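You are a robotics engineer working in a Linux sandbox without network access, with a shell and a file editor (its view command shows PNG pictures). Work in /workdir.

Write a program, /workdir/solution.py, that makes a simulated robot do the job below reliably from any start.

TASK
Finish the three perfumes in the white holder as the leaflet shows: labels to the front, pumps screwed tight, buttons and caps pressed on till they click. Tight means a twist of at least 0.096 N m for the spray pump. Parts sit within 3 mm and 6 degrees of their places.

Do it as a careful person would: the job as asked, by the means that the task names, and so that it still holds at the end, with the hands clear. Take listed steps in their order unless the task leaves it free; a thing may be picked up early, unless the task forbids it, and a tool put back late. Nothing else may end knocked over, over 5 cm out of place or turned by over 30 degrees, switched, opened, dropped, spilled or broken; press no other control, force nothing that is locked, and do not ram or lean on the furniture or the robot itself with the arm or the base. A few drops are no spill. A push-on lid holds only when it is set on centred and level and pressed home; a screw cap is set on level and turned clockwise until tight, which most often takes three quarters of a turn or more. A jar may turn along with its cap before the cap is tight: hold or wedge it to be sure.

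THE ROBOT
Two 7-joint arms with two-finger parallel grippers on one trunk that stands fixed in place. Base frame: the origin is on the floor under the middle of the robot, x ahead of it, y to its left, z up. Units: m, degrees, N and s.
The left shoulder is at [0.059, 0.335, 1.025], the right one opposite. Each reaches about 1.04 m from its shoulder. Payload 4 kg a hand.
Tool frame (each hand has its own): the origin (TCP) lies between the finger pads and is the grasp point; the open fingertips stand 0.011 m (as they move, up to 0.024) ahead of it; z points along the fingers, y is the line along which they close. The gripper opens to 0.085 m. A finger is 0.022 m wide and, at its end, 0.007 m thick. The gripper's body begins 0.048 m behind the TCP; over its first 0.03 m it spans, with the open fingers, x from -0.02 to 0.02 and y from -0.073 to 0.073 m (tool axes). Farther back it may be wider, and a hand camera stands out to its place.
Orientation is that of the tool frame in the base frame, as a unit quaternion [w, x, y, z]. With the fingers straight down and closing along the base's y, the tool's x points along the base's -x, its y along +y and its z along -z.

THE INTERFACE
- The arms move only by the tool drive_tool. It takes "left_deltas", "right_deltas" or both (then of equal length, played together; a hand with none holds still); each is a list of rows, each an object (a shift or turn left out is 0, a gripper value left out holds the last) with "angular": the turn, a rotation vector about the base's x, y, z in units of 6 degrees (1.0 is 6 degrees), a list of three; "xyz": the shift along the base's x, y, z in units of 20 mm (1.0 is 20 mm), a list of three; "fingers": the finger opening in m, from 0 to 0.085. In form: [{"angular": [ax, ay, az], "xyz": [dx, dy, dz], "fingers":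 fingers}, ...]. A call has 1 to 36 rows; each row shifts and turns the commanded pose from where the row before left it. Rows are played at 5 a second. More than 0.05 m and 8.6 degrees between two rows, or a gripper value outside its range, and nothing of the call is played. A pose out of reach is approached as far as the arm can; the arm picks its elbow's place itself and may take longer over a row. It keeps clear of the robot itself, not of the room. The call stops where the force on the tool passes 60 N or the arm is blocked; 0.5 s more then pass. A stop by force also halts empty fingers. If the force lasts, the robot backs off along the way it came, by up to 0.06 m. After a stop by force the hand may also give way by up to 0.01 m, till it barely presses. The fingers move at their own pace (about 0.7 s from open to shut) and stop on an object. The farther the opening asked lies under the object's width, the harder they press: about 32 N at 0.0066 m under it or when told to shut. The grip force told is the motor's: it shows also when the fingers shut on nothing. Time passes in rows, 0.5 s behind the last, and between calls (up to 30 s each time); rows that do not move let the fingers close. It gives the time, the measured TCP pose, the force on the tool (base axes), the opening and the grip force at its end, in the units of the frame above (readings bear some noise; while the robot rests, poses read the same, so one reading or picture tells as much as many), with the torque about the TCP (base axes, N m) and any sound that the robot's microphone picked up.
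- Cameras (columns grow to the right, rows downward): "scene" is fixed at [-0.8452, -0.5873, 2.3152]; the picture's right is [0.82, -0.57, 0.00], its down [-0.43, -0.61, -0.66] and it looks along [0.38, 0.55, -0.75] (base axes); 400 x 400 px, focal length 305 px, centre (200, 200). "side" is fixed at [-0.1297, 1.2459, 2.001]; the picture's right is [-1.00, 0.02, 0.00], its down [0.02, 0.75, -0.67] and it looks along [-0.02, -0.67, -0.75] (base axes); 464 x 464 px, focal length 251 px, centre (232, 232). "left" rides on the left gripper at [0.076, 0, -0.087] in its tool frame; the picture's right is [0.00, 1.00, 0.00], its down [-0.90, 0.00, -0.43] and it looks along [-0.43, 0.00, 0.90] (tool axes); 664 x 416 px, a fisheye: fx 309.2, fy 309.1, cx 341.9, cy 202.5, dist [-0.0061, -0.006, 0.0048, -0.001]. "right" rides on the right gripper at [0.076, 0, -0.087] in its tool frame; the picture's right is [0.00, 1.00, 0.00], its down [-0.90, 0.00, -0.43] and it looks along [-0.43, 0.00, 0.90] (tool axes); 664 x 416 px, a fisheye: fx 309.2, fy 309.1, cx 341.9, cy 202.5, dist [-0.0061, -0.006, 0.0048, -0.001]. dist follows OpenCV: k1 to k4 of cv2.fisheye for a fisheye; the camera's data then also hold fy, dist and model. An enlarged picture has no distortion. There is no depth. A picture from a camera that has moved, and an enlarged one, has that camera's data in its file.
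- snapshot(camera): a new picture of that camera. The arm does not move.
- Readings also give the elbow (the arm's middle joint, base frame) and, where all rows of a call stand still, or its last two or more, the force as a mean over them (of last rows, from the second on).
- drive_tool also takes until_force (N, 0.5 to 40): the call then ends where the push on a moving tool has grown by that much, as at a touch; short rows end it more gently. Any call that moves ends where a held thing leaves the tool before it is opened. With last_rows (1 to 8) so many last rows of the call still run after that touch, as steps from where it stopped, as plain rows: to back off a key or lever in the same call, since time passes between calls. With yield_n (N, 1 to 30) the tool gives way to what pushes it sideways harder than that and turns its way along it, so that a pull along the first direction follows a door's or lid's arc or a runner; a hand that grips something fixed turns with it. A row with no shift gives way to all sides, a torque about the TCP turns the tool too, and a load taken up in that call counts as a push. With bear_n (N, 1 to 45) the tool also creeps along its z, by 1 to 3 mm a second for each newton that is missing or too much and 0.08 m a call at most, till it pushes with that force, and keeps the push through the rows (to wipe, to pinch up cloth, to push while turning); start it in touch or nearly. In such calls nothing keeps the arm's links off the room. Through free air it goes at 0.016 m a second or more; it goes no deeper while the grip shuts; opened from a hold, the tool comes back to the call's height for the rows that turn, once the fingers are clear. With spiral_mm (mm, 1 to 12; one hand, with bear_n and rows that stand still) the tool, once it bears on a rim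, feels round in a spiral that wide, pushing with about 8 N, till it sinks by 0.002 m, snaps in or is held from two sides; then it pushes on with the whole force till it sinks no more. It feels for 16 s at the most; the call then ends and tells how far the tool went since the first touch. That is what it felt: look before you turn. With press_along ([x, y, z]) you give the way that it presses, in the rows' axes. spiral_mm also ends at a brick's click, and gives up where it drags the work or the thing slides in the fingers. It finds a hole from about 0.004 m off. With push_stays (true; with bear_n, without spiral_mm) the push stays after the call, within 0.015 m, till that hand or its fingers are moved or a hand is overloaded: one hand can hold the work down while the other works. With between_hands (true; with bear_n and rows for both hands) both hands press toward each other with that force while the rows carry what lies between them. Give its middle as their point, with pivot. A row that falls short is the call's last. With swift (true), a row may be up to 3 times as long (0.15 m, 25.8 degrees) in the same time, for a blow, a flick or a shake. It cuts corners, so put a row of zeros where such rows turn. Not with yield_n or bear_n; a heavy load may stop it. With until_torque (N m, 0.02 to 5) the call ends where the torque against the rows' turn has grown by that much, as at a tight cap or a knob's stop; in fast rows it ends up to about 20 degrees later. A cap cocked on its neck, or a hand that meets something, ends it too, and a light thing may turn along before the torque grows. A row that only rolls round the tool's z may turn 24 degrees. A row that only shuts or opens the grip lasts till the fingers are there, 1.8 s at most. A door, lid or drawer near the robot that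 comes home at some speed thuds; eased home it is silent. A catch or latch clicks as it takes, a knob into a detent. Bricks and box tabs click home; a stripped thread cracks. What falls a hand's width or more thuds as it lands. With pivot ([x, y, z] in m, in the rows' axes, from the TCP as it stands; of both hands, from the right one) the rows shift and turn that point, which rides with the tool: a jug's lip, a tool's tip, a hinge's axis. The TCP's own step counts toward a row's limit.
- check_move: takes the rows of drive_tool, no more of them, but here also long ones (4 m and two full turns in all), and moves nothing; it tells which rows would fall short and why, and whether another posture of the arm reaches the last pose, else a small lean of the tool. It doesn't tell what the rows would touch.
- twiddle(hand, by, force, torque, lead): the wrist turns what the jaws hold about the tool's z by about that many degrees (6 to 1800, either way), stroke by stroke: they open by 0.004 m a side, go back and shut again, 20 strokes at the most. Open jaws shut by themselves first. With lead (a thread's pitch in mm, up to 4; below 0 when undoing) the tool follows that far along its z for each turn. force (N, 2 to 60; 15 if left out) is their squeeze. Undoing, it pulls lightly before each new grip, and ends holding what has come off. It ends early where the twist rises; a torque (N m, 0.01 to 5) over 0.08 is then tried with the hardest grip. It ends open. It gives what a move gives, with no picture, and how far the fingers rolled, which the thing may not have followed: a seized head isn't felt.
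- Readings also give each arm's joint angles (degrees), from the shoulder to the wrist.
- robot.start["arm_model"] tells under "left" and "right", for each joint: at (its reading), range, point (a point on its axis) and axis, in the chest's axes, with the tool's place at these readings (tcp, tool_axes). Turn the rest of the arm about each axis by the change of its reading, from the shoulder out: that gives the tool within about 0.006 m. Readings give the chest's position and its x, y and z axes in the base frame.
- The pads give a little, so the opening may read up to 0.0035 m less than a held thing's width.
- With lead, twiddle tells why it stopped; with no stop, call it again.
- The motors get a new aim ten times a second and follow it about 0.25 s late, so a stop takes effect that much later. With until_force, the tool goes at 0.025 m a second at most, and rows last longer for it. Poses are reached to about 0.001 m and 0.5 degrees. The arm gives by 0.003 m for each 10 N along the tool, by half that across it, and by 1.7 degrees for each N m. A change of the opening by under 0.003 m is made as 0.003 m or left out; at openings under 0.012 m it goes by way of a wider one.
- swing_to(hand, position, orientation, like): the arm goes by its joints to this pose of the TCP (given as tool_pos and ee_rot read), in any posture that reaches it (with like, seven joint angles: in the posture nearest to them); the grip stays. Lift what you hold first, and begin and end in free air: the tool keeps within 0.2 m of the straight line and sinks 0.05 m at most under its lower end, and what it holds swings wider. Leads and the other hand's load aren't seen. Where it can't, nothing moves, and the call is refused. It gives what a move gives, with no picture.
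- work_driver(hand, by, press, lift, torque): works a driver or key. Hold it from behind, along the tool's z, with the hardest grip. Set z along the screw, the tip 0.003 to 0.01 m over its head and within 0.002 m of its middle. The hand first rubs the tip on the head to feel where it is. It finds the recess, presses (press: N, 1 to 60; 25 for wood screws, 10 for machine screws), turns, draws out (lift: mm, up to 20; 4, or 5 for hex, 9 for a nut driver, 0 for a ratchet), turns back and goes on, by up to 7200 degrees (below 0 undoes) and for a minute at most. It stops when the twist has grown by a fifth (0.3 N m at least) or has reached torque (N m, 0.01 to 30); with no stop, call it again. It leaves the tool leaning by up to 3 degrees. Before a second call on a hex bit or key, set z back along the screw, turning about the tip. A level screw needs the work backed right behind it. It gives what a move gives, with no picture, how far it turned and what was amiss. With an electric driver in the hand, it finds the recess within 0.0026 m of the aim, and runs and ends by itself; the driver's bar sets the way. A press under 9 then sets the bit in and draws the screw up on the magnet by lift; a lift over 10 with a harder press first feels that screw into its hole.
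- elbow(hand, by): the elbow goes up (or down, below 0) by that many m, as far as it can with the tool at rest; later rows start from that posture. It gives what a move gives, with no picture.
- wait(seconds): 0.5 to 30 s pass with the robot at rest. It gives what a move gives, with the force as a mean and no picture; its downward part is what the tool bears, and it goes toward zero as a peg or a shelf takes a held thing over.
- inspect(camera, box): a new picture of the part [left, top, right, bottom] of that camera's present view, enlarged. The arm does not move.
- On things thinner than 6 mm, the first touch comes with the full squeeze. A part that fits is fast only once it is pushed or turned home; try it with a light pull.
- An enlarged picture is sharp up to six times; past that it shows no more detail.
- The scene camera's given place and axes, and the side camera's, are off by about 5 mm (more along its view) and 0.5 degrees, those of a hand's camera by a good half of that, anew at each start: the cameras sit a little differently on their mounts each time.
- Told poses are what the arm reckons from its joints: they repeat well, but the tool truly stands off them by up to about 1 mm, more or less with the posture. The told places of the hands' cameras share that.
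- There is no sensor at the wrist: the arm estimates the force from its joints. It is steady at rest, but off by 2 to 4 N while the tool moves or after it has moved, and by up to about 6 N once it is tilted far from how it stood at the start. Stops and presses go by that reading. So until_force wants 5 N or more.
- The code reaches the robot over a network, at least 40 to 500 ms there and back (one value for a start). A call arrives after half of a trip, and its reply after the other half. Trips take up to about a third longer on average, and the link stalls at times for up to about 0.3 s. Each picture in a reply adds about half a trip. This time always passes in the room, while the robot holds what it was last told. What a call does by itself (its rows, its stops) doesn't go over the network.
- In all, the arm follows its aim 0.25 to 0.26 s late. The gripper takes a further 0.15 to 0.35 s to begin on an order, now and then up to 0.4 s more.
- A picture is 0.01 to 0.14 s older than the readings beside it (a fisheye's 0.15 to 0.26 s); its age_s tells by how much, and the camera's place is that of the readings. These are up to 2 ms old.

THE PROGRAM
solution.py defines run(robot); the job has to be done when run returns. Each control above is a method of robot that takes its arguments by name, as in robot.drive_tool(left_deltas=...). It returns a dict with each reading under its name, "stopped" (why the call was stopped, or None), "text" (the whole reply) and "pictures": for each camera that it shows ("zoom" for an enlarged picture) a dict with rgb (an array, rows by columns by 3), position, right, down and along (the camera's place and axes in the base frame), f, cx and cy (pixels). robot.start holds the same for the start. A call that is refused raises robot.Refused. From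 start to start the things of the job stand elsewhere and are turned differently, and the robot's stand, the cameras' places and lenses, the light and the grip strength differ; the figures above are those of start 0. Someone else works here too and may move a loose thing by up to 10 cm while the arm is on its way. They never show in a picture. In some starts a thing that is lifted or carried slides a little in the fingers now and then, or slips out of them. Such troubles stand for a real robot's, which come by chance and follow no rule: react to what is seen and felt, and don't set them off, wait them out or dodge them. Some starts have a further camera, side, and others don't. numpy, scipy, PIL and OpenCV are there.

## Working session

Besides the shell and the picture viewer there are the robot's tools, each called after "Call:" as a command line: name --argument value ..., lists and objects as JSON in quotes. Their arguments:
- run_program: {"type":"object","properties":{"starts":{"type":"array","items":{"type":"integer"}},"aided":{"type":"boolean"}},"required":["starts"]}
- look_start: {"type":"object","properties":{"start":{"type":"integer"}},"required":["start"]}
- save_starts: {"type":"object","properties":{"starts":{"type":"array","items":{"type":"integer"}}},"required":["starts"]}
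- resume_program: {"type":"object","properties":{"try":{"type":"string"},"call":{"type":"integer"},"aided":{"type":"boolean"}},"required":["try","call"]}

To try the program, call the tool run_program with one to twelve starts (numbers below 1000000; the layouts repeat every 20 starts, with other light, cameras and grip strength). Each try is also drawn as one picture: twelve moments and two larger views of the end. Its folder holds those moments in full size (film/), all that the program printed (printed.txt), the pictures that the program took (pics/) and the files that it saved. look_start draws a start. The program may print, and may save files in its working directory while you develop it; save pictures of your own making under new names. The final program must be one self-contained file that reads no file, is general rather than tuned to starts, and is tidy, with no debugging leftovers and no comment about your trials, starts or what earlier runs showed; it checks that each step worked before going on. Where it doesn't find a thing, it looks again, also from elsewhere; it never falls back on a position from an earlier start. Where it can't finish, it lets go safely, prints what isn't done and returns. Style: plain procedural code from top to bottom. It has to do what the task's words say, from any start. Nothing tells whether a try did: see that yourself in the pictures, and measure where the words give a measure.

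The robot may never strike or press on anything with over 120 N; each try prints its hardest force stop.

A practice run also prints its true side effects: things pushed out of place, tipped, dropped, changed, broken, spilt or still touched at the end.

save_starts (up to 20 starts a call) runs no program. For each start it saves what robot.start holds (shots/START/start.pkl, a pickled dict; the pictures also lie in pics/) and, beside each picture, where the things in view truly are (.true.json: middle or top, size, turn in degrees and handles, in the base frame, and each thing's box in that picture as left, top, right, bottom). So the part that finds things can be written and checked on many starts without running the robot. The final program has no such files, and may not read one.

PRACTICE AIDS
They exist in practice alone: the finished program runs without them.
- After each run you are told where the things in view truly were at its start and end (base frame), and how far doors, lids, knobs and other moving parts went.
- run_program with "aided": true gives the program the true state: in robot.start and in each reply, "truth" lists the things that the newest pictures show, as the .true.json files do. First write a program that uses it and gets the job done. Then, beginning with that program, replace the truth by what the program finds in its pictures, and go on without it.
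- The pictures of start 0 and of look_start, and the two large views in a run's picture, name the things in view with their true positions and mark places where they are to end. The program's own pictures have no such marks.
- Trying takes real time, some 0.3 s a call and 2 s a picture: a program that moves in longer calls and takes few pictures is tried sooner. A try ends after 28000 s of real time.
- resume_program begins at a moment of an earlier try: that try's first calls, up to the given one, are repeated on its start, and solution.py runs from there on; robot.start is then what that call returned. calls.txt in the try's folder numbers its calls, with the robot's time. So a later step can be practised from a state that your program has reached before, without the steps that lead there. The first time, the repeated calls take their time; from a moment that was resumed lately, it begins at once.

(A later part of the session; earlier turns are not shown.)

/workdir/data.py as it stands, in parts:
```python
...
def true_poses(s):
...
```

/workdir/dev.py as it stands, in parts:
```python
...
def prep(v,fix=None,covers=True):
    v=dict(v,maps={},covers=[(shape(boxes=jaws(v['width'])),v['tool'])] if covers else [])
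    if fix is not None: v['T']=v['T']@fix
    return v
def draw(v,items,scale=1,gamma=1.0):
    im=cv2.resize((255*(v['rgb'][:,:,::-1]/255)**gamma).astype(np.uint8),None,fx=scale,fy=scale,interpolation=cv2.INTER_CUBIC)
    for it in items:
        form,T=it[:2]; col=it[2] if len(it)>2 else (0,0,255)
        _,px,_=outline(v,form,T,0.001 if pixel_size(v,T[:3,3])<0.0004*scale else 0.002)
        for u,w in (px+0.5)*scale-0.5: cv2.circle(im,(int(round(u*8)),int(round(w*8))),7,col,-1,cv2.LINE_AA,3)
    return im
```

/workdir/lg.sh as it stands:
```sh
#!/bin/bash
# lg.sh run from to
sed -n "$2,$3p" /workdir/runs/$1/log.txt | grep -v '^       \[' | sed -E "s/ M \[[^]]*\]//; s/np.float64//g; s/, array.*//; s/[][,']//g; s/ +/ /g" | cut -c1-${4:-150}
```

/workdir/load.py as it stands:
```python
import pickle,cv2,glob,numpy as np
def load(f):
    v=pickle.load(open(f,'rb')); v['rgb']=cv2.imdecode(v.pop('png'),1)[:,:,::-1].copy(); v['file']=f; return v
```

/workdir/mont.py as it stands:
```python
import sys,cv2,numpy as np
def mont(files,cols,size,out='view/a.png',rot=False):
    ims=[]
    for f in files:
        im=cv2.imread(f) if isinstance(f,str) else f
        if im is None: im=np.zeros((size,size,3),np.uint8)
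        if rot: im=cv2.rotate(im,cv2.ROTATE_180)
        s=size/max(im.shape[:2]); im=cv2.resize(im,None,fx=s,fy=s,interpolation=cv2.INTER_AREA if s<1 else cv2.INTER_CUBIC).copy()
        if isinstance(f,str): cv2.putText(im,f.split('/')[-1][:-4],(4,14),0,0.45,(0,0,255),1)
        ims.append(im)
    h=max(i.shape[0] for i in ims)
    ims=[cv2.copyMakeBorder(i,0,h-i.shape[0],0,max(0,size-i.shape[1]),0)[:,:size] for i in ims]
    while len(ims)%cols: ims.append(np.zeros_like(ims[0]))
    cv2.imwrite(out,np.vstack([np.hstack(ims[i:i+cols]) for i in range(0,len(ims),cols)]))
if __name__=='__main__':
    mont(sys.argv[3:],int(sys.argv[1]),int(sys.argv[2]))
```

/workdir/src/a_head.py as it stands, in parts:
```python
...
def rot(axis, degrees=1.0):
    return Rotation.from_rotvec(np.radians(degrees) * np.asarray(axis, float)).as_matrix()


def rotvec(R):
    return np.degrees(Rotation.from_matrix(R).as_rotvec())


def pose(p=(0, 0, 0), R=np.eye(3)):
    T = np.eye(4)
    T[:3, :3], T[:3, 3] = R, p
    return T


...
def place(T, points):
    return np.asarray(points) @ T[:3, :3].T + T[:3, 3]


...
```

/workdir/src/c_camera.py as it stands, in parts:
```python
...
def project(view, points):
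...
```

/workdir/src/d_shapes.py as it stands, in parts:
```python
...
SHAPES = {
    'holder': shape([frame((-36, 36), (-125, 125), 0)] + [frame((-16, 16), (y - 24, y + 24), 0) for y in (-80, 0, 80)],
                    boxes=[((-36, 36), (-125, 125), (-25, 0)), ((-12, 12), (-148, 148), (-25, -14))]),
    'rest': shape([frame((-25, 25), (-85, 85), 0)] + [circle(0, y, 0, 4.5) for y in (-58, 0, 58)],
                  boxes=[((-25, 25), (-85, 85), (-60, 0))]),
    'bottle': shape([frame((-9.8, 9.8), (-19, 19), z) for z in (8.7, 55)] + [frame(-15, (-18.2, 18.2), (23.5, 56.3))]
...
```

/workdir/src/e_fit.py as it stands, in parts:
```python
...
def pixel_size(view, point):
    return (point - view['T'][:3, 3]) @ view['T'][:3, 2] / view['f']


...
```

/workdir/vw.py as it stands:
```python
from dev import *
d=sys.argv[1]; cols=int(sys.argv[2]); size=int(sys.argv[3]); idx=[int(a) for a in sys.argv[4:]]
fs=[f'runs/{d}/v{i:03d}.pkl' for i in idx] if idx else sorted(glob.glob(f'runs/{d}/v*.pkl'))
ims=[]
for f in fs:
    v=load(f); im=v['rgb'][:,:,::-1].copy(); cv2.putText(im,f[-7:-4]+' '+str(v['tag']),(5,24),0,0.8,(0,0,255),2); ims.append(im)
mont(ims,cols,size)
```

```bash
cd /workdir && cat src/j_handle.py src/k_job.py src/dbg.py dev.py
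```

```text
# ------------------------------------------------------ picking up and setting down

def sight(hand, key, T, radius=0.005, rise=0.3):
    """Fit a thing that should be near T to a new picture from where the hand is; gives (pose, clearness)."""
    kind = key[1]
    form = form_of(kind, T)
    S['tag'] = 'sight', key, T
    view = among(zoom(hand, place(T, form['centre']), min(0.2, 0.02 + 2.3 * form['radius'])), others(key))
    if S['held']:
        form_held = SHAPES[S['held'][0][1]]
        view['covers'].append((form_held, tool(hand) @ S['held'][1]))
    near = fit_near([view], kind, T, radius, 10 if kind in STEPS else 1)[1]
    found, clear, _ = refine([view], form, near, pose(middle(kind, near)), (3, 3, rise, 0, 0, 5), 0.0015)
    log('sight', key, found[:3, 3], np.round(1000 * (found - T)[:3, 3], 1), clear)
    return found, clear


def look_in_hand(hand):
    """Measure how the part lies between the pads now."""
    key, hold = S['held']
    form, U = SHAPES[key[1]], tool(hand)
    S['tag'] = 'held', key, hold
    view = zoom(hand, place(U @ hold, form['centre']), 0.02 + 2.3 * form['radius'])
    U = tool(hand)
    axes = U @ pose(middle(key[1], hold) * [1, 0, 1], rot(Y, -41))
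    shifts = np.array([(x, y, 0) for x in np.arange(-12, 12.1, 0.6) for y in (-0.6, 0, 0.6)]) * MM @ axes[:3, :3].T
    poses = [nudged(U @ hold, axes, np.array([0, 0, depth, 0, turn, 0])) for depth in range(-9, 10, 3) for turn in range(-24, 25, 3)]
    fits = [refine([view], form, T, axes, (2, 0.4, 2, 0.7, 3, 0.7), 0.001) for T in (U @ hold, search([view], form, poses, shifts, 0.0006)[1])]
    T, clear, _ = fits[int(fits[1][2] > 1.1 * fits[0][2])]
    change = np.linalg.inv(axes) @ T @ np.linalg.inv(U @ hold) @ axes
    log('in hand', key, np.round(1000 * change[:3, 3], 1), np.round(rotvec(change[:3, :3]), 1), [(round(f[1], 2), round(1000 * f[2])) for f in fits])
    if clear < 0.33:
        raise Trouble('it does not show between the fingers')
    S['held'] = key, np.linalg.inv(U) @ T


def reach_for(hand, key, U, rise=0.3):
    """From above the grasp U, bring the open fingers round a part, following it by sight."""
    grasp = np.linalg.inv(S['things'][key]) @ U
    for stages in ((0.012, 0.004, 0), (0,), (0,), ()):
        T, clear = sight(hand, key, S['things'][key], rise=rise)
        if clear < 0.35:
            raise Trouble('it is no longer there')
        S['things'][key], U = T, T @ grasp
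        miss = np.linalg.inv(U) @ tool(hand)
        if (abs(miss[:3, 3]) < (0.001, 0.0015, 0.001)).all() and np.linalg.norm(rotvec(miss[:3, :3])) < 4:
            return
        if creep(hand, [moved(U, height * way_out(U)) for height in stages], until_force=9) if stages else False:
            if (tool(hand) - U)[2, 3] > 0.002:
                raise Trouble('the fingers met something on the way down')
            return


def holding(hand):
    span = S['span']
    return span - 0.0045 < width(hand) < span + 0.002


def pick(hand, key, way, U):
    reach_for(hand, key, U)
    S['span'] = way['span']
    grip(hand, max(0, way['span'] - 0.01))
    if not holding(hand):
        grip(hand, way['opening'])
        raise Trouble('the fingers did not close on it')
    hold = np.linalg.inv(tool(hand)) @ S['things'].pop(key)
    S['held'] = key, moved(hold, -middle(key[1], hold)[1] * Y * (way['span'] != SHAPES[key[1]]['corners'][:, 2].max()))


def let_go(hand, T, opening):
    """Open the fingers round a part that now rests at T, and draw them back."""
    S['things'][S['held'][0]], S['held'] = T, None
    grip(hand, opening)
    drive(hand, [moved(tool(hand), HOVER * way_out(tool(hand)))], 0.015)


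def fetch(key):
    """Pick a part up; gives the hand, its opening, the pose for putting the part down and whether that is on its seat."""
    T = S['things'][key]
    plans = [(*plan, True) for plan in direct_plans(key, T)]
    for patient in (False, True):
        if patient or not plans or plans[0][0] > 3.3:
            plans = sorted(plans + [(plan[0] + 1, *plan[1:], False) for plan in relay_plans(key, T)], key=lambda plan: plan[0])
        maps = skylines([key])
        for cost, hand, way, U, V, final in plans[:15]:
            hold = np.linalg.inv(U) @ T
            away = stand_off(key, V, hold) if final else 0.02 * way_out(V)
            points = np.vstack([hand_points(way['span']), part_points(key[1], hold)])
            carry = next(ways(hand, U, moved(V, away), maps, points, True), None)
            log('plan', key, cost, hand, final, way['span'], way['opening'], np.round(hand_angles(U[:3, :3])), np.round(hand_angles(V[:3, :3])), np.round(1000 * way['G'][:3, 3]), bool(carry))
            if carry:
                use(hand)
                if travel(hand, moved(U, HOVER * way_out(U)), [U, *carry, V], way['opening']):
                    pick(hand, key, way, U)
                    return hand, way['opening'], V @ np.linalg.inv(U) @ T, final
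        plans = plans[15:]
    raise Trouble('no hand can take it where it is')


def set_down(hand, opening, T):
    """Bring the held part to rest at T on the table."""
    V = T @ np.linalg.inv(S['held'][1])
    if not travel(hand, moved(V, 0.02 * way_out(V)), [V]):
        return False
    if width(hand) > 0.01:
        look_in_hand(hand)
    V = T @ np.linalg.inv(S['held'][1])
    creep(hand, [moved(V, 0.006 * way_out(V))], until_force=8)
    creep(hand, [moved(V, -0.0005 * Z)], 0.002, until_force=6)
    let_go(hand, T, opening)
    return True


def put_aside(hand):
    """Set the held part down wherever there is room."""
    key, hold = S['held']
    way = dict(G=np.linalg.inv(hold), span=S['span'], opening=round(S['span'] + 0.011, 3), kind=key[1])
    maps = skylines()
    options = [(cost, U) for T in free_places(key, tool(hand)[:3, 3]) for cost, side, U in stances(T, way, maps) if side == hand]
    return any(set_down(hand, way['opening'], U @ hold) for _, U in sorted(options, key=lambda option: option[0])[:20])


# ------------------------------------------------------------ fitting parts

def seating_pose(key, T, below):
    """The tool pose that puts the held part, now at T, on its seat; a round part keeps its turn."""
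    target = seat(key, below)
    if key[1] != 'bottle':
        swing = np.cross(T[:3, 2], Z)
        target = pose(target[:3, 3], rot(unit(swing), np.degrees(np.arctan2(np.linalg.norm(swing), T[2, 2]))) @ T[:3, :3])
    return target @ np.linalg.inv(S['held'][1])


def line_up(hand, key, T):
    """Hover beside the seat and measure the part in the fingers and what it goes on; gives the seating pose."""
    below = support(key)
    for _ in range(3):
        V = seating_pose(key, T, S['things'][below])
        hover = moved(V, stand_off(key, V, S['held'][1]))
        if np.linalg.norm((hover - tool(hand))[:3, 3]) < 0.07 and np.linalg.norm(rotvec(hover[:3, :3] @ tool(hand)[:3, :3].T)) < 30:
            creep(hand, [at_height(tool(hand), max(hover[2, 3], tool(hand)[2, 3])), hover])
        elif not travel(hand, hover, [V]):
            raise Trouble('its place cannot be reached')
        if not holding(hand):
            raise Trouble('it slipped out')
        look_in_hand(hand)
        found, clear = sight(hand, below, S['things'][below], rise=0.8)
        if clear < 0.3:
            raise Trouble('its place does not show')
        S['things'][below] = at_height(found, S['things'][below][2, 3])
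        T = tool(hand) @ S['held'][1]
        V = seating_pose(key, T, found)
        if np.linalg.norm(rotvec(V[:3, :3] @ tool(hand)[:3, :3].T)) < 5:
            break
    pads = place(V, hand_points(S['span'])[:400])
    if pads[:, 2].min() < seat(key, found)[2, 3] + (GRIPS[key[1]][2][0] - {'bottle': 20, 'pump': 5, 'button': 4, 'cap': 7}[key[1]]) * MM:
        raise Trouble('it has slid too far in the fingers')
    return V


def insert(hand, key, V):
    """Lower the held part onto its seat and push; gives how far (mm) the hand stopped short."""
    kind = key[1]
    entry = SEATS[kind][2] * MM
    S['heard'] = ''
    creep(hand, [moved(V, (entry + height) * Z) for height in (0.01, 0.006, 0.0025)])
    log('   miss', np.round(1000 * (tool(hand) - V)[:3, 3], 1))
    stages = {'bottle': ((11, 1.5, 8), (-1.5, 3, 8)), 'pump': ((58, 2, 7), (18, 5, 7), (9, 2, 7), (1.5, 1.5, 7)),
              'button': ((-4, 1, 13),), 'cap': ((18, 5, 9), (-4.5, 1.5, 14))}[kind]
    for height, step, newtons in stages:
        if creep(hand, [moved(V, height * MM * Z)], step * MM, until_force=newtons):
            break
    if kind == 'bottle' and (tool(hand) - V)[2, 3] > 0.003:
        rows = [{'xyz': [0, 0, 0]}] * 3
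        note(hand, S['robot'].drive_tool(**{hand + '_deltas': rows}, bear_n=10, spiral_mm=4, press_along=[0, 0, -1]))
    rest(hand)
    log('insert', key, np.round(1000 * (tool(hand) - V)[:3, 3], 1), S['heard'])
    return (tool(hand) - V)[2, 3] / MM


def put_in_place(hand, key, opening, T):
    """Seat the held part and let go of it; tells whether it clicked."""
    kind = key[1]
    for x, y in ((0, 0), (0, 0), (1.2, 0), (-1.2, 0), (0, 1.2), (0, -1.2)):
        V = line_up(hand, key, T)
        T = V @ S['held'][1]
        short = insert(hand, key, moved(V, rot(Z, hand_angles(V[:3, :3])[0]) @ (x * MM, y * MM, 0)))
        if not holding(hand):
            raise Trouble('it slipped out')
        clicked = 'snap' in S['heard']
        if clicked or short < {'bottle': 2.5, 'pump': 6.5, 'button': -99, 'cap': -99}[kind]:
            let_go(hand, seat(key), opening)
            return clicked
        drive(hand, [moved(at_height(tool(hand), V[2, 3]), (SEATS[kind][2] + 10) * MM * Z)], 0.01)
    raise Trouble('it does not go into its place')


def screw(key):
    """Take a pump that sits on its bottle from above, and screw it tight."""
    way = dict(G=pad_pose(0.0222, 0, 0.003, 0.011), span=0.0222, opening=0.033, kind='pump')
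    S['things'][key] = T = moved(seat(key), 0.0035 * Z)
    for _, hand, U in sorted(stances(T, way, skylines(own_stack(key))), key=lambda stance: stance[0] + 0.3 * (stance[1] not in S['out']))[:12]:
        use(hand)
        if travel(hand, moved(U, HOVER * Z), [U], way['opening']):
            break
    else:
        raise Trouble('no hand can take it from above')
    reach_for(hand, key, U, rise=2)
    rolled = 0
    for _ in range(3):
        reply = note(hand, S['robot'].twiddle(hand=hand, by=900, force=20, torque=0.16, lead=2))
        say(reply)
        rolled += abs(reply['fingers rolled'])
        if reply['stopped']:
            break
    grip(hand, way['opening'])
    drive(hand, [moved(tool(hand), HOVER * Z)], 0.015)
    if 'torque asked' not in (reply['stopped'] or ''):
        raise Trouble('it does not get tight')
    return hand


def fit(key):
    """Bring one part from the table to its place and make it fast."""
    locate(key)
    hand, opening, T, final = fetch(key)
    if not final:
        if not set_down(hand, opening, T):
            raise Trouble('it cannot be set down')
        return False
    put_in_place(hand, key, opening, T)
    if key[1] == 'pump':
        hand = screw(key)
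    T, clear = sight(hand, key, seat(key), rise=2)
    if clear < 0.35 or np.linalg.norm((T - seat(key))[:3, 3]) > 0.003:
        raise Trouble('it does not sit in its place')
    S['things'][key] = at_height(T, seat(key)[2, 3])
    S['fitted'].add(key)
    return True


def recover():
    """After a mishap, get the hands free and clear of the work."""
    for hand in S['out']:
        if S['held'] and holding(hand):
            drive(hand, [moved(tool(hand), 0.02 * Z)], 0.01)
            put_aside(hand)
        S['held'] = None
        drive(hand, [moved(tool(hand), HOVER * way_out(tool(hand)))], 0.015)


# ------------------------------------------------------------------- the job

def first_look():
    for shift in LOOKOUTS:
        survey(shift)
        if HOLDER in S['things']:
            return
    raise Trouble('the holder is nowhere to be seen')


def work(key):
    for _ in range(8):
        try:
            checkpoint(key)
            if fit(key):
                return
        except Trouble as trouble:
            print('%s %s: %s' % (*key, trouble)); log('TROUBLE', key, trouble)
            recover()
            if isinstance(trouble, Lost):
                return


def run(robot):
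    if not resume(robot):
        begin(robot)
        first_look()
    keys = [(colour, kind) for kind in STEPS for colour in ('purple', 'green', 'pink')]
    for key in keys:
        if key not in S['things']:
            locate(key)
    for colour, kind in keys:
        if (colour, kind) not in S['fitted'] and all((colour, earlier) in S['fitted'] for earlier in STEPS[:STEPS.index(kind)]):
            work((colour, kind))
    for hand in HANDS:
        park(hand)
    for key in keys:
        if key not in S['fitted']:
            print('not done: the %s of the %s perfume' % key[::-1])

import pickle, time
LOG = open('log.txt', 'w')
def log(*a):
    print(*[np.round(x, 4).tolist() if isinstance(x, np.ndarray) else (round(x, 4) if isinstance(x, float) else x) for x in a], file=LOG, flush=True)
_zoom = zoom
CNT = [0]
def zoom(hand, centre, size):
    v = _zoom(hand, centre, size)
    CNT[0] += 1
    w = {k: x for k, x in v.items() if k not in ('rgb', 'maps', 'covers')}
    w['png'] = cv2.imencode('.jpg', v['rgb'][:, :, ::-1], [1, 97, cv2.IMWRITE_JPEG_SAMPLING_FACTOR, cv2.IMWRITE_JPEG_SAMPLING_FACTOR_444])[1]
    w['fix'] = S['fix'][hand]; w['centre'] = centre; w['truth'] = S['now'].get('truth'); w['tag'] = S.get('tag'); w['world'] = {k: S.get(k) for k in ('things', 'hue', 'edges', 'held', 'fitted', 'span')}
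    pickle.dump(w, open('v%03d.pkl' % CNT[0], 'wb'))
    log('  zoom', CNT[0], hand, S.get('tag')[:2])
    return v
_note = note
def note(hand, reply, aim=None):
    r = _note(hand, reply, aim)
    extra = {k: v for k, v in reply.items() if not k.startswith(('left_', 'right_', 'chest', 'left joints', 'right joints', 'stopped in')) and k not in ('t', 'text', 'pictures', 'truth', 'stopped')}
    log('   ', hand[0], reply['t'], tool(hand)[:3, 3], np.round(hand_angles(tool(hand)[:3, :3]), 1), 'err', None if aim is None else np.round(1000 * (tool(hand) - aim)[:3, 3], 1), 'F', force(hand), 'M', reply[hand + '_ft_torque'], 'w', width(hand), reply['stopped'] or '', extra or '')
    return r
_feasible = feasible
def feasible(hand, path):
    rows = [row for row, _ in rows_through(S['aim'][hand], path)]
    try:
        t = S['robot'].check_move(**{hand + '_deltas': rows})['text']
    except S['robot'].Refused as e:
        log('    refused', e); return False
    if 'fall short' in t: log('    check', len(rows), t[:150])
    return 'fall short' not in t
def say(r): log('      TEXT', ' | '.join(l for l in r['text'].split('\n') if not l.startswith(('left_', 'right_', 'chest', 't:', 'left joints', 'right joints'))))
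NCP = [0]
def checkpoint(key):
    NCP[0] += 1
    log('CHECKPOINT', NCP[0], key, S['now']['t'], 'cpu', round(time.process_time()))
    state = {k: v for k, v in S.items() if k not in ('robot', 'now', 'lens')}
    state['lens'] = {h: dict(p, rgb=np.zeros(p['rgb'].shape, np.uint8)) for h, p in S['lens'].items()}
    import gzip; pickle.dump(state, gzip.open('s%03d.pkl.gz' % NCP[0], 'wb'))
RESUME = None
def resume(robot):
    if RESUME:
        import gzip; S.update(pickle.load(gzip.open(RESUME, 'rb')), robot=robot, now=robot.start)
    return RESUME
import sys,glob,os
for f in sorted(glob.glob('/workdir/src/[a-m]_*.py')): exec(compile(open(f).read(),f,'exec'),globals())
from load import load
from mont import mont
import pickle
def prep(v,fix=None,covers=True):
    v=dict(v,maps={},covers=[(shape(boxes=jaws(v['width'])),v['tool'])] if covers else [])
    if fix is not None: v['T']=v['T']@fix
    return v
def draw(v,items,scale=1,gamma=1.0):
    im=cv2.resize((255*(v['rgb'][:,:,::-1]/255)**gamma).astype(np.uint8),None,fx=scale,fy=scale,interpolation=cv2.INTER_CUBIC)
    for it in items:
        form,T=it[:2]; col=it[2] if len(it)>2 else (0,0,255)
        _,px,_=outline(v,form,T,0.001 if pixel_size(v,T[:3,3])<0.0004*scale else 0.002)
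        for u,w in (px+0.5)*scale-0.5: cv2.circle(im,(int(round(u*8)),int(round(w*8))),7,col,-1,cv2.LINE_AA,3)
    return im
```

```bash
cd /workdir && python vw.py 023_start0 3 480 9 10 11 27 46 47 48 49 50 && ./lg.sh 023_start0 1 110 190 | sed -n 45,110p
```

```text
 zoom 11 left (sight (purple bottle)
sight (purple bottle) 0.6108 0.5977 0.7396 0.3 -0.8 -0.2 0.5177
 l 76.8 0.6112 0.5988 0.8036 106.4 -0.0 -0.2 err 0.7 -2.5 0.9 F -1.6 0.3 1.8 w 0.046 
 l 78.9 0.611 0.5989 0.9093 106.4 -0.0 -0.2 err 0.5 -2.4 1.3 F -0.7 -0.6 -1.5 w 0.0364 stopped in row 5 (left hand): the held thing left the tool; the commanded pose is now the measured one 
TROUBLE (purple bottle) a move was stopped: stopped in row 5 (left hand): the held thing left the tool; the commanded pose is now the measured one
 l 81.1 0.6113 0.5994 0.958 106.4 -0.0 0.0 err 0.4 0.5 -1.3 F 0.0 -1.3 -0.8 w 0.0364 
CHECKPOINT 2 (purple bottle) 81.1 cpu 12
 l 85.0 0.576 0.6605 1.0895 -0.3 17.0 0.4 err 1.0 0.5 -0.5 F -1.5 -0.8 0.6 w 0.0852 
 l 86.3 0.5758 0.6603 1.0894 -0.2 17.0 0.3 err 0.8 0.3 -0.6 F -0.8 -0.7 0.8 w 0.0852 
 zoom 12 left tile
 l 88.5 0.5755 0.4402 1.0893 -0.1 17.2 0.2 err 0.5 0.2 -0.7 F -0.6 1.4 -0.1 w 0.0852 
 l 89.8 0.5755 0.4401 1.0888 -0.1 17.1 0.0 err 0.5 0.1 -1.2 F -0.9 0.8 0.2 w 0.0852 
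 zoom 13 left tile
 l 92.8 0.5754 0.2214 1.0893 -0.1 17.1 0.0 err 0.4 1.4 -0.7 F -0.5 -1.5 -0.3 w 0.0852 
 l 94.1 0.5754 0.2213 1.0893 -0.1 17.1 0.0 err 0.4 1.3 -0.7 F -0.7 -1.3 -0.5 w 0.0852 
 zoom 14 left tile
 l 96.3 0.5748 0.0003 1.0889 -0.1 17.0 0.2 err -0.2 0.3 -1.1 F -0.8 0.6 -0.3 w 0.0852 
 l 97.7 0.575 0.0011 1.0896 -0.1 17.1 0.0 err 0.0 1.1 -0.4 F -0.8 -0.1 -0.3 w 0.0852 
 zoom 15 left tile
 l 102.2 0.4616 0.5187 1.0493 -0.2 0.5 0.1 err 1.6 -1.3 -0.7 F -0.8 -0.4 -0.3 w 0.0852 
 r 105.5 0.5751 -0.2205 1.0885 -0.1 16.7 0.2 err 0.1 -0.5 -1.5 F -1.4 0.3 0.3 w 0.0852 
 r 106.9 0.575 -0.2203 1.0885 -0.1 16.7 0.2 err 0.0 -0.3 -1.5 F -1.4 0.3 0.4 w 0.0852 
 zoom 16 right tile
 r 109.2 0.575 -0.4418 1.0888 0.1 16.9 0.1 err 0.0 -1.8 -1.2 F -0.7 0.9 -0.8 w 0.0852 
 r 110.5 0.5748 -0.4413 1.0891 0.1 17.1 -0.0 err -0.2 -1.3 -0.9 F -1.1 0.7 -0.6 w 0.0852 
 zoom 17 right tile
 r 118.1 0.4597 -0.5214 1.0491 0.2 0.1 0.1 err -0.3 -1.4 -0.9 F -0.1 2.0 -0.5 w 0.0852 
 l 120.4 0.5198 0.7658 0.9492 0.0 40.0 0.1 err 0.1 -0.3 -0.8 F -1.9 -0.9 0.2 w 0.0852 
 l 122.0 0.5207 0.7649 0.9124 0.0 40.1 0.1 err 1.0 -1.2 -0.8 F -0.2 0.1 0.5 w 0.0852 
 l 123.3 0.5208 0.7649 0.9124 -0.1 40.1 0.2 err 1.1 -1.2 -0.8 F -0.2 0.1 0.5 w 0.0852 
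 zoom 18 left (purple bottle)
examine (purple bottle) 0.6549 0.6655 0.74 0.0 0.0 1.0 0.2494 {pink: (0.0) green: (0.0) purple: (0.797205001576127)}
 l 128.2 0.5199 0.7667 0.9487 -0.1 40.1 0.2 err 0.2 0.6 -1.3 F -0.5 -1.1 -0.4 w 0.0852 
 l 130.7 0.5532 0.5319 0.9487 0.0 40.1 0.1 err 0.2 1.0 -1.3 F 0.8 -0.2 0.4 w 0.0852 
 l 132.6 0.5534 0.53 0.9127 -0.1 40.1 0.2 err 0.4 -0.9 -0.5 F -0.5 1.8 -0.3 w 0.0852 
 l 133.9 0.5533 0.5301 0.9125 -0.1 40.1 0.2 err 0.3 -0.8 -0.7 F -0.7 1.8 -0.3 w 0.0852 
 zoom 19 left (purple bottle)
examine (purple bottle) 0.6401 0.6432 0.763 0.6185 0.7858 0.0 0.4539 {pink: (0.0) green: (0.0) purple: (0.9671084144978445)}
TROUBLE (purple bottle) no hand can take it where it is
 l 136.9 0.5535 0.5298 0.9615 0.0 40.0 0.1 err 0.2 -0.2 -1.0 F -0.4 -2.1 -1.0 w 0.0852 
CHECKPOINT 3 (purple bottle) 136.9 cpu 22
 l 138.0 0.5522 0.5329 0.9486 0.0 40.1 0.1 err 0.1 -0.6 -1.4 F 0.4 -1.1 1.4 w 0.0852 
 l 139.0 0.5525 0.5336 0.9113 0.0 40.0 0.1 err 0.4 0.1 -1.9 F -0.5 0.9 0.2 w 0.0852 
 l 140.3 0.5526 0.5335 0.9116 -0.1 40.1 0.2 err 0.5 0.0 -1.6 F -0.6 0.8 0.4 w 0.0852 
 zoom 20 left (purple bottle)
examine (purple bottle) 0.6402 0.6431 0.763 0.6184 0.7859 0.0 0.4523 {pink: (0.0) green: (0.0) purple: (0.962896953985742)}
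TROUBLE (purple bottle) no hand can take it where it is
 l 143.1 0.5522 0.5334 0.9606 -0.1 40.1 0.2 err -0.4 0.0 -1.0 F 0.2 -0.1 0.9 w 0.0852 
CHECKPOINT 4 (purple bottle) 143.1 cpu 24
 l 144.1 0.5532 0.5334 0.9486 -0.1 40.1 0.2 err 1.1 -0.0 -1.4 F -1.3 -0.5 1.0 w 0.0852 
 l 145.2 0.5522 0.5337 0.9121 0.0 40.0 0.1 err 0.1 0.3 -1.1 F 0.8 -0.4 -1.1 w 0.0852 
 l 146.5 0.5524 0.5337 0.9124 -0.1 40.1 0.2 err 0.3 0.3 -0.8 F 0.7 -0.4 -0.9 w 0.0852 
 zoom 21 left (purple bottle)
examine (purple bottle) 0.6401 0.6429 0.763 0.6178 0.7863 0.0 0.4561 {pink: (0.0) green: (0.0) purple: (0.964775262990118)}
TROUBLE (purple bottle) no hand can take it where it is
 l 149.3 0.5529 0.5334 0.961 -0.1 40.1 0.2 err 0.5 -0.2 -1.4 F 0.3 -0.5 -2.2 w 0.0852 
CHECKPOINT 5 (purple bottle) 149.3 cpu 25
 l 150.3 0.5531 0.5326 0.9488 -0.1 40.1 0.2 err 1.0 -0.6 -1.2 F -1.8 0.7 1.3 w 0.0852 
 l 151.5 0.5523 0.533 0.9123 0.0 40.1 0.1 err 0.2 -0.2 -0.9 F 0.4 0.0 0.6 w 0.0852 
 l 152.8 0.5524 0.5329 0.9121 -0.1 40.1 0.2 err 0.3 -0.3 -1.1 F 0.4 -0.4 0.6 w 0.0852 
```

View /workdir/view/a.png

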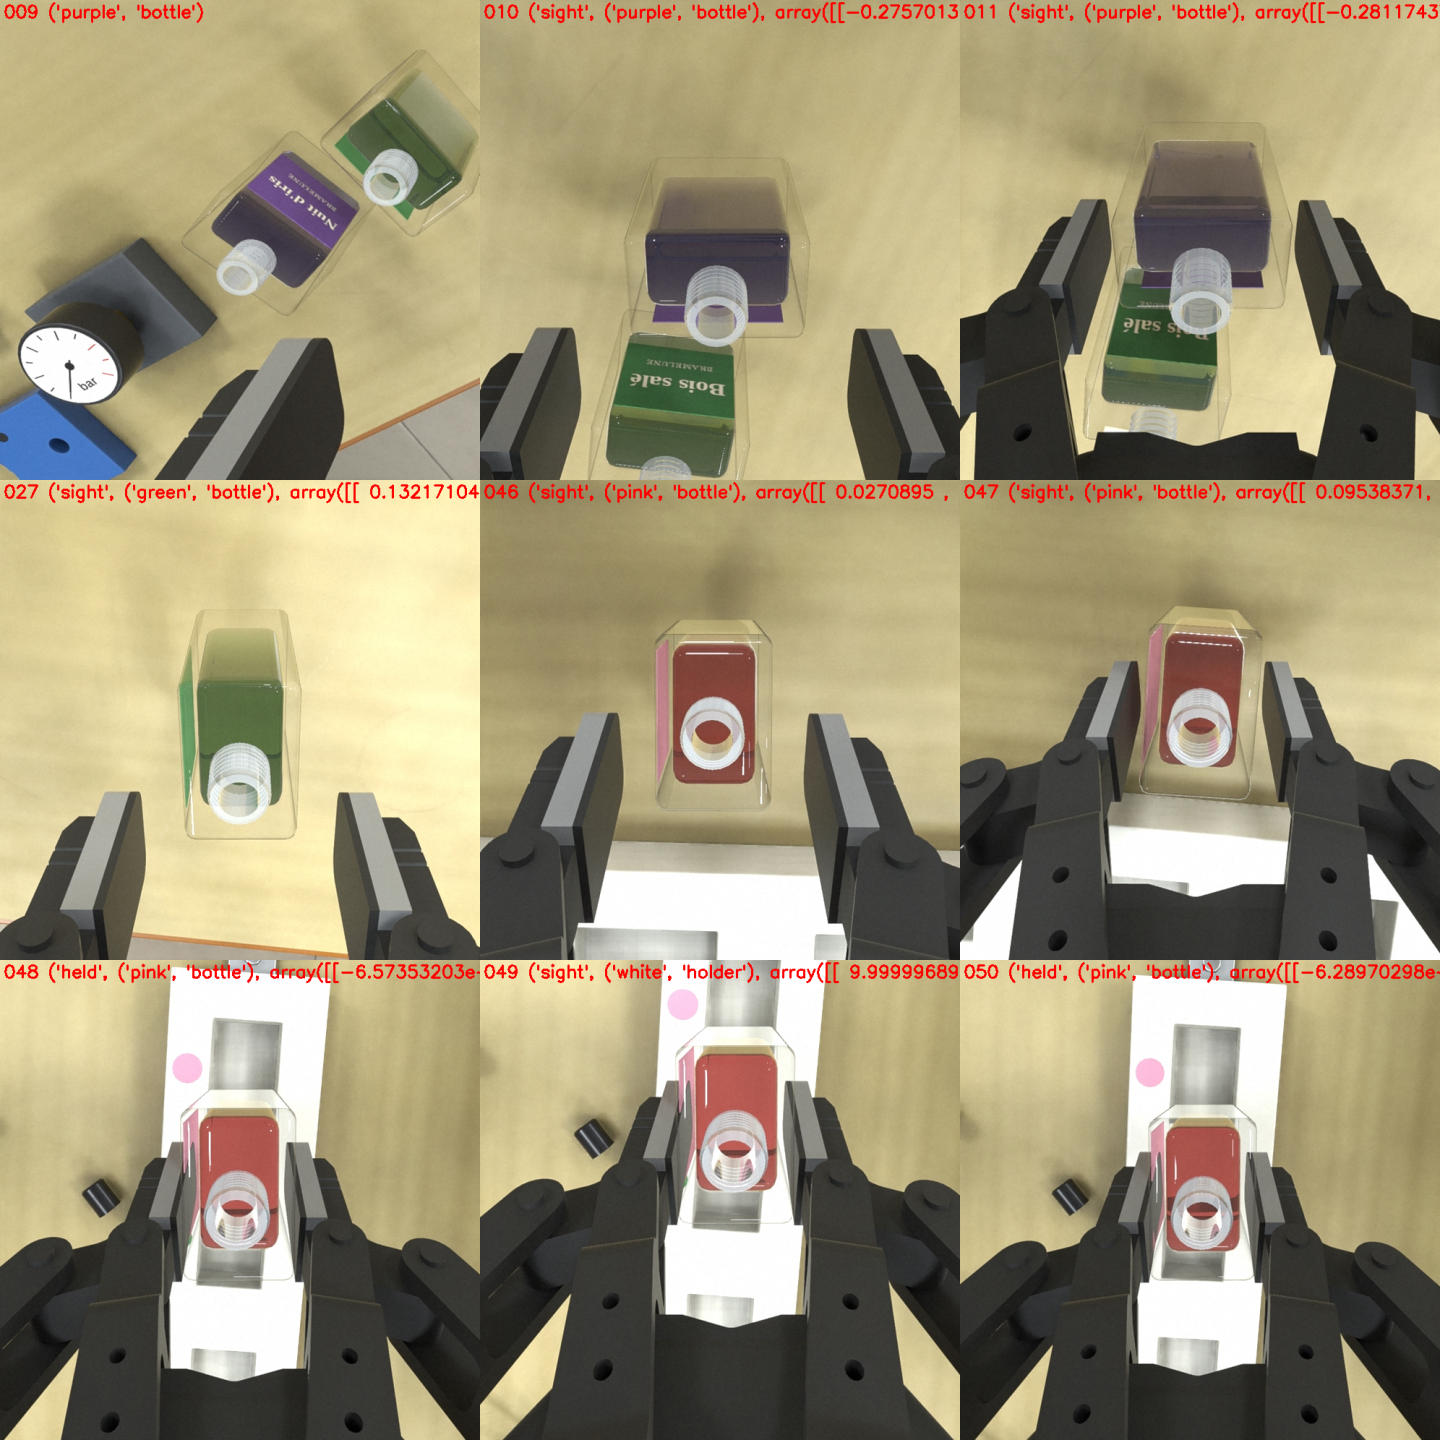

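```bash
cd /workdir && cat data.py load.py mont.py p2.sh; cat > t17.py <<'EOF'
from dev import *
from data import true_poses
tp=true_poses(0)
ims=[]
for i,key in ((9,('purple','bottle')),(10,('purple','bottle')),(11,('purple','bottle')),(27,('green','bottle')),(46,('pink','bottle')),(47,('pink','bottle'))):
    v=prep(load(f'runs/023_start0/v{i:03d}.pkl'))
    T=tp[key]
    print(i,v['rgb'].shape,T[:3,3].round(4),pixel_size(v,T[:3,3]))
    im=draw(v,[(SHAPES['bottle'],T)],2)
    c=project(v,place(T,SHAPES['bottle']['centre']))*2
    h=int(0.05/pixel_size(v,place(T,SHAPES['bottle']['centre']))*2)
    im=im[max(0,int(c[1])-h):int(c[1])+h,max(0,int(c[0])-h):int(c[0])+h]
    ims.append(im)
mont(ims,3,600)
EOF
python t17.py
```

```text
from dev import *
import json
def tiles(s,run='019'):
    vs=[load(f) for f in sorted(glob.glob(f'runs/{run}_start{s}/v*.pkl'))]
    S['fix']={h:np.eye(4) for h in HANDS}; info=[]
    for h in HANDS:
        v=[v for v in vs if v['tag']=='finger' and v['hand']==h][0]
        c=calibrate(h,prep(v)); info.append((h,round(c,2),np.round(S['fix'][h][:3,3]*1000,1).tolist(),np.round(rotvec(S['fix'][h][:3,:3]),2).tolist()))
    return [prep(v,S['fix'][v['hand']]) for v in vs if v['tag']=='tile'],info
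def truth(s):
    out={}
    for f in glob.glob(f'shots/{s%20}/pics/*.true.json'):
        for t in json.load(open(f))['things']: out[(t['name'],tuple(t['centre']))]=t
    return list(out.values())
SETS=[(s,'019') for s in range(10)]+[(s,'008') for s in (10,13,16)]+[(11,'021')]+[(s,'022') for s in (12,14,15,17,18,19)]
if __name__=='__main__':
    for s,r in SETS:
        vs,info=tiles(s,r); print(s,info,len(truth(s)))
        pickle.dump([{k:x for k,x in v.items() if k not in('maps','covers')} for v in vs],open(f'/tmp/tiles{s}.pkl','wb'))
def cached(s): return [prep(v) for v in pickle.load(open(f'/tmp/tiles{s}.pkl','rb'))]
def setup(s):
    vs=cached(s); S['hue']={}; S['refuted']=[]
    for h in HANDS: learn_table(h,[v for v in vs if v['hand']==h])
    learn_edges(vs)
    return vs
def axis_pose(c,d,half):
    d=unit(np.array(d,float)); x=unit(Z-d*d[2]); return pose(np.array(c)-half*d,np.column_stack([x,np.cross(d,x),d]))
def true_poses(s):
    out=[]
    for t in truth(s):
        c=np.array(t['centre']); n=t['name']; h=rot(Z,t['yaw'])@X
        if n=='square bottle': out.append(('bottle',[pose([*c[:2],TABLE],rot(Z,t['yaw']+90))]))
        if n=='pump rest': out.append(('rest',[pose([*c[:2],0.8],rot(Z,t['yaw']+90))]))
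        if n=='tall overcap': out.append(('cap',[axis_pose([*c[:2],TABLE+0.0161],-h,0.023)]))
        if n=='spray button': out.append(('button',[axis_pose([*c[:2],TABLE+0.0065],h,0.008) if t['tilt']>45 else pose([*c[:2],TABLE])]))
        if n=='spray pump':
            if t['tilt']<45: out.append(('collar',[pose([*c[:2],0.8])]))
            else: out.append(('pump',[axis_pose(c,rot(Z,a)@rot(Y,14.5)@X,-0.013) for a in range(0,360,5)]))
    return out
import pickle,cv2,glob,numpy as np
def load(f):
    v=pickle.load(open(f,'rb')); v['rgb']=cv2.imdecode(v.pop('png'),1)[:,:,::-1].copy(); v['file']=f; return v
import sys,cv2,numpy as np
def mont(files,cols,size,out='view/a.png',rot=False):
    ims=[]
    for f in files:
        im=cv2.imread(f) if isinstance(f,str) else f
        if im is None: im=np.zeros((size,size,3),np.uint8)
        if rot: im=cv2.rotate(im,cv2.ROTATE_180)
        s=size/max(im.shape[:2]); im=cv2.resize(im,None,fx=s,fy=s,interpolation=cv2.INTER_AREA if s<1 else cv2.INTER_CUBIC).copy()
        if isinstance(f,str): cv2.putText(im,f.split('/')[-1][:-4],(4,14),0,0.45,(0,0,255),1)
        ims.append(im)
    h=max(i.shape[0] for i in ims)
    ims=[cv2.copyMakeBorder(i,0,h-i.shape[0],0,max(0,size-i.shape[1]),0)[:,:size] for i in ims]
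    while len(ims)%cols: ims.append(np.zeros_like(ims[0]))
    cv2.imwrite(out,np.vstack([np.hstack(ims[i:i+cols]) for i in range(0,len(ims),cols)]))
if __name__=='__main__':
    mont(sys.argv[3:],int(sys.argv[1]),int(sys.argv[2]))
(OMP_NUM_THREADS=1 python $1 0 1 2 3 4 5 6 7 8 9 > /tmp/a.txt 2>&1 &  OMP_NUM_THREADS=1 python $1 10 11 12 13 14 15 16 17 18 19 > /tmp/b.txt 2>&1; wait); cat /tmp/a.txt /tmp/b.txtTraceback (most recent call last):
  File "/workdir/t17.py", line 7, in <module>
    T=tp[key]
      ~~^^^^^
TypeError: list indices must be integers or slices, not tuple
```

View /workdir/view/a.png

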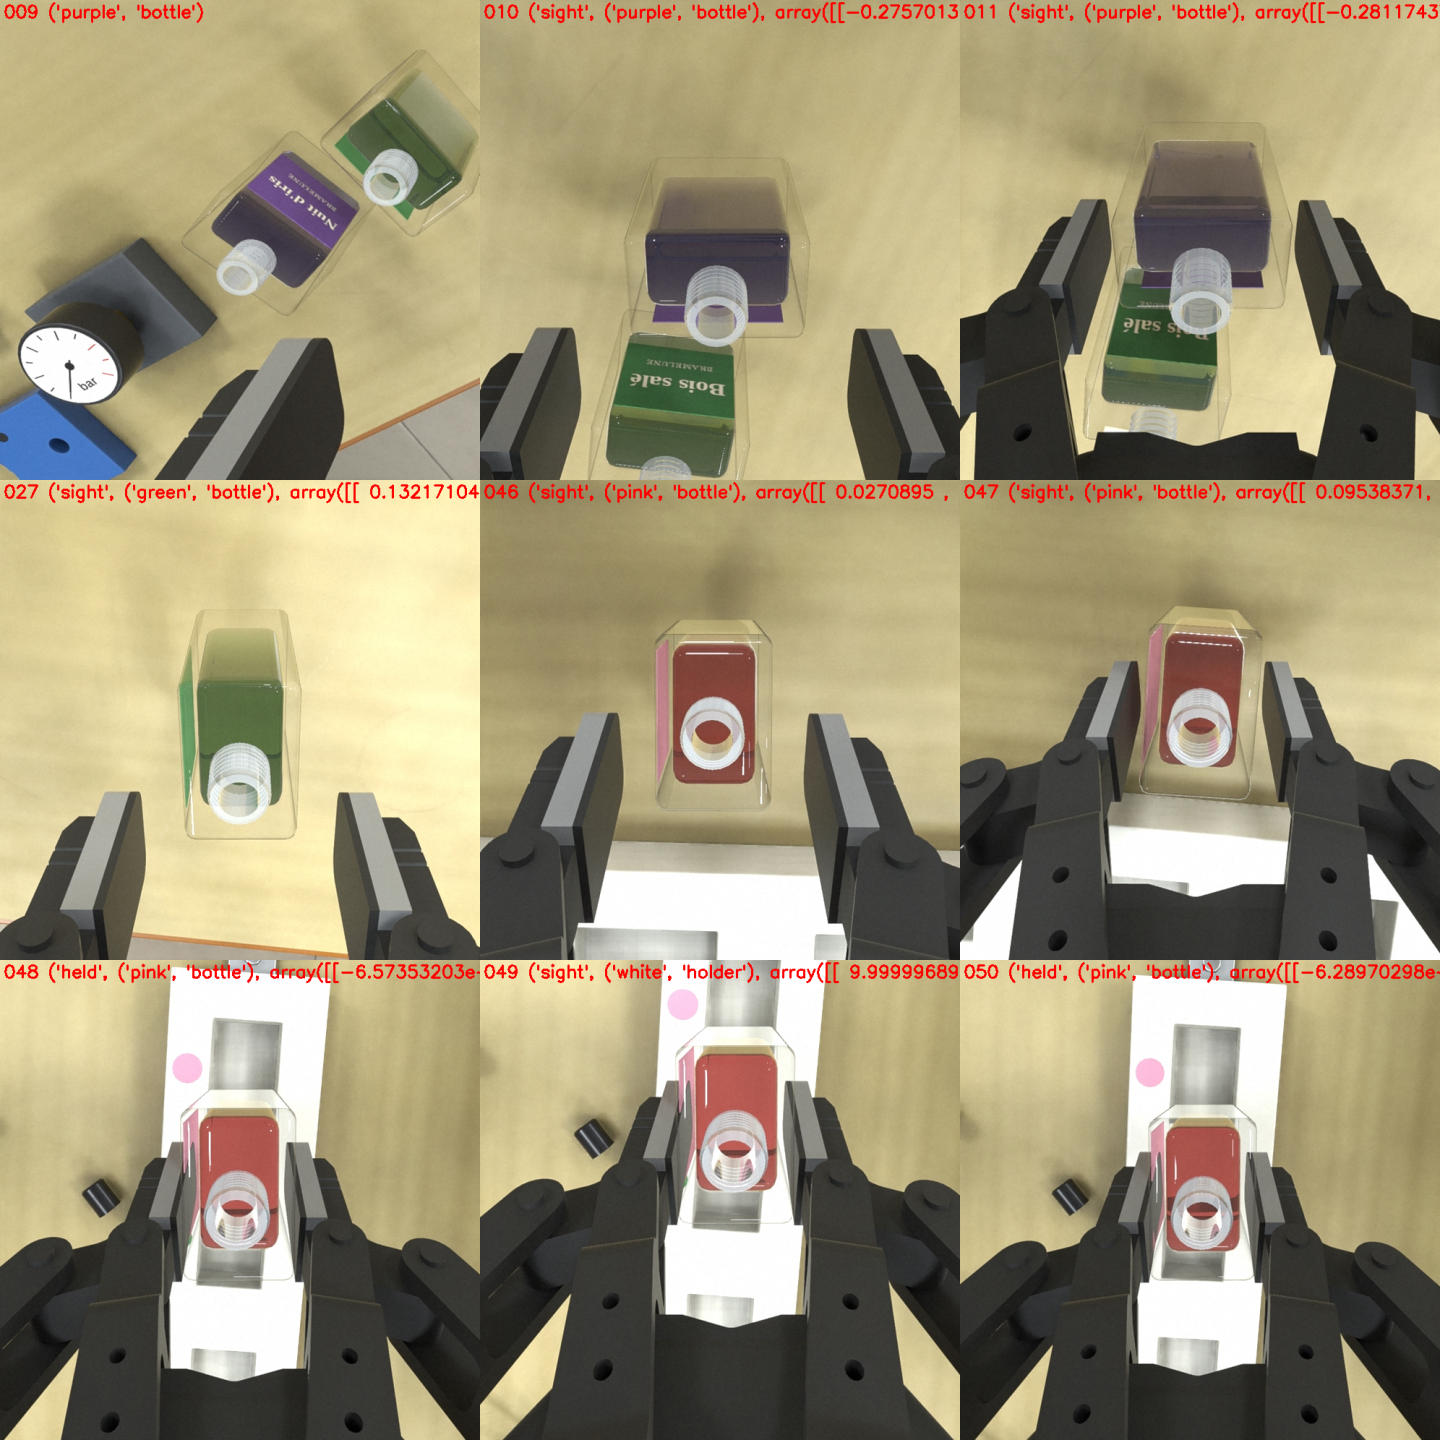

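```bash
cd /workdir && cat > t17.py <<'EOF'
from dev import *
from data import true_poses
tp=[T[0] for k,T in true_poses(0) if k=='bottle']
ims=[]
for i,key in ((9,('purple','bottle')),(10,('purple','bottle')),(11,('purple','bottle')),(27,('green','bottle')),(46,('pink','bottle')),(47,('pink','bottle'))):
    v=prep(load(f'runs/023_start0/v{i:03d}.pkl'))
    E=v['world']['things'][key]
    T=min(tp,key=lambda T:np.linalg.norm((T-E)[:3,3]))
    if T[:3,0]@E[:3,0]<0: T=T@pose(R=rot(Z,180))
    print(i,v['rgb'].shape,T[:3,3].round(4),E[:3,3].round(4),rotvec(T[:3,:3])[2].round(1),rotvec(E[:3,:3])[2].round(1),pixel_size(v,T[:3,3]))
    im=draw(v,[(SHAPES['bottle'],T)],2)
    c=project(v,place(T,SHAPES['bottle']['centre']))*2
    h=int(0.05/pixel_size(v,place(T,SHAPES['bottle']['centre']))*2)
    im=im[max(0,int(c[1])-h):int(c[1])+h,max(0,int(c[0])-h):int(c[0])+h]
    ims.append(im)
mont(ims,3,560)
EOF
python t17.py
```

```text
9 (664, 664, 3) [0.611 0.6   0.74 ] [0.6101 0.6013 0.74  ] 106.0 106.3 0.0003145832006764517
10 (664, 664, 3) [0.611 0.6   0.74 ] [0.6106 0.6014 0.74  ] 106.0 106.0 0.00024920792246171063
11 (664, 664, 3) [0.611 0.6   0.74 ] [0.6105 0.5985 0.7398] 106.0 106.3 0.0002862212126290224
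27 (664, 664, 3) [0.613 0.537 0.74 ] [0.6132 0.5376 0.74  ] -82.0 -82.4 0.0002495492016142699
46 (664, 664, 3) [0.78  0.209 0.74 ] [0.7791 0.2083 0.74  ] -88.0 -88.4 0.0002603869913777395
47 (664, 664, 3) [0.78  0.209 0.74 ] [0.7796 0.2093 0.74  ] -88.0 -84.5 0.00030306046155556765
```

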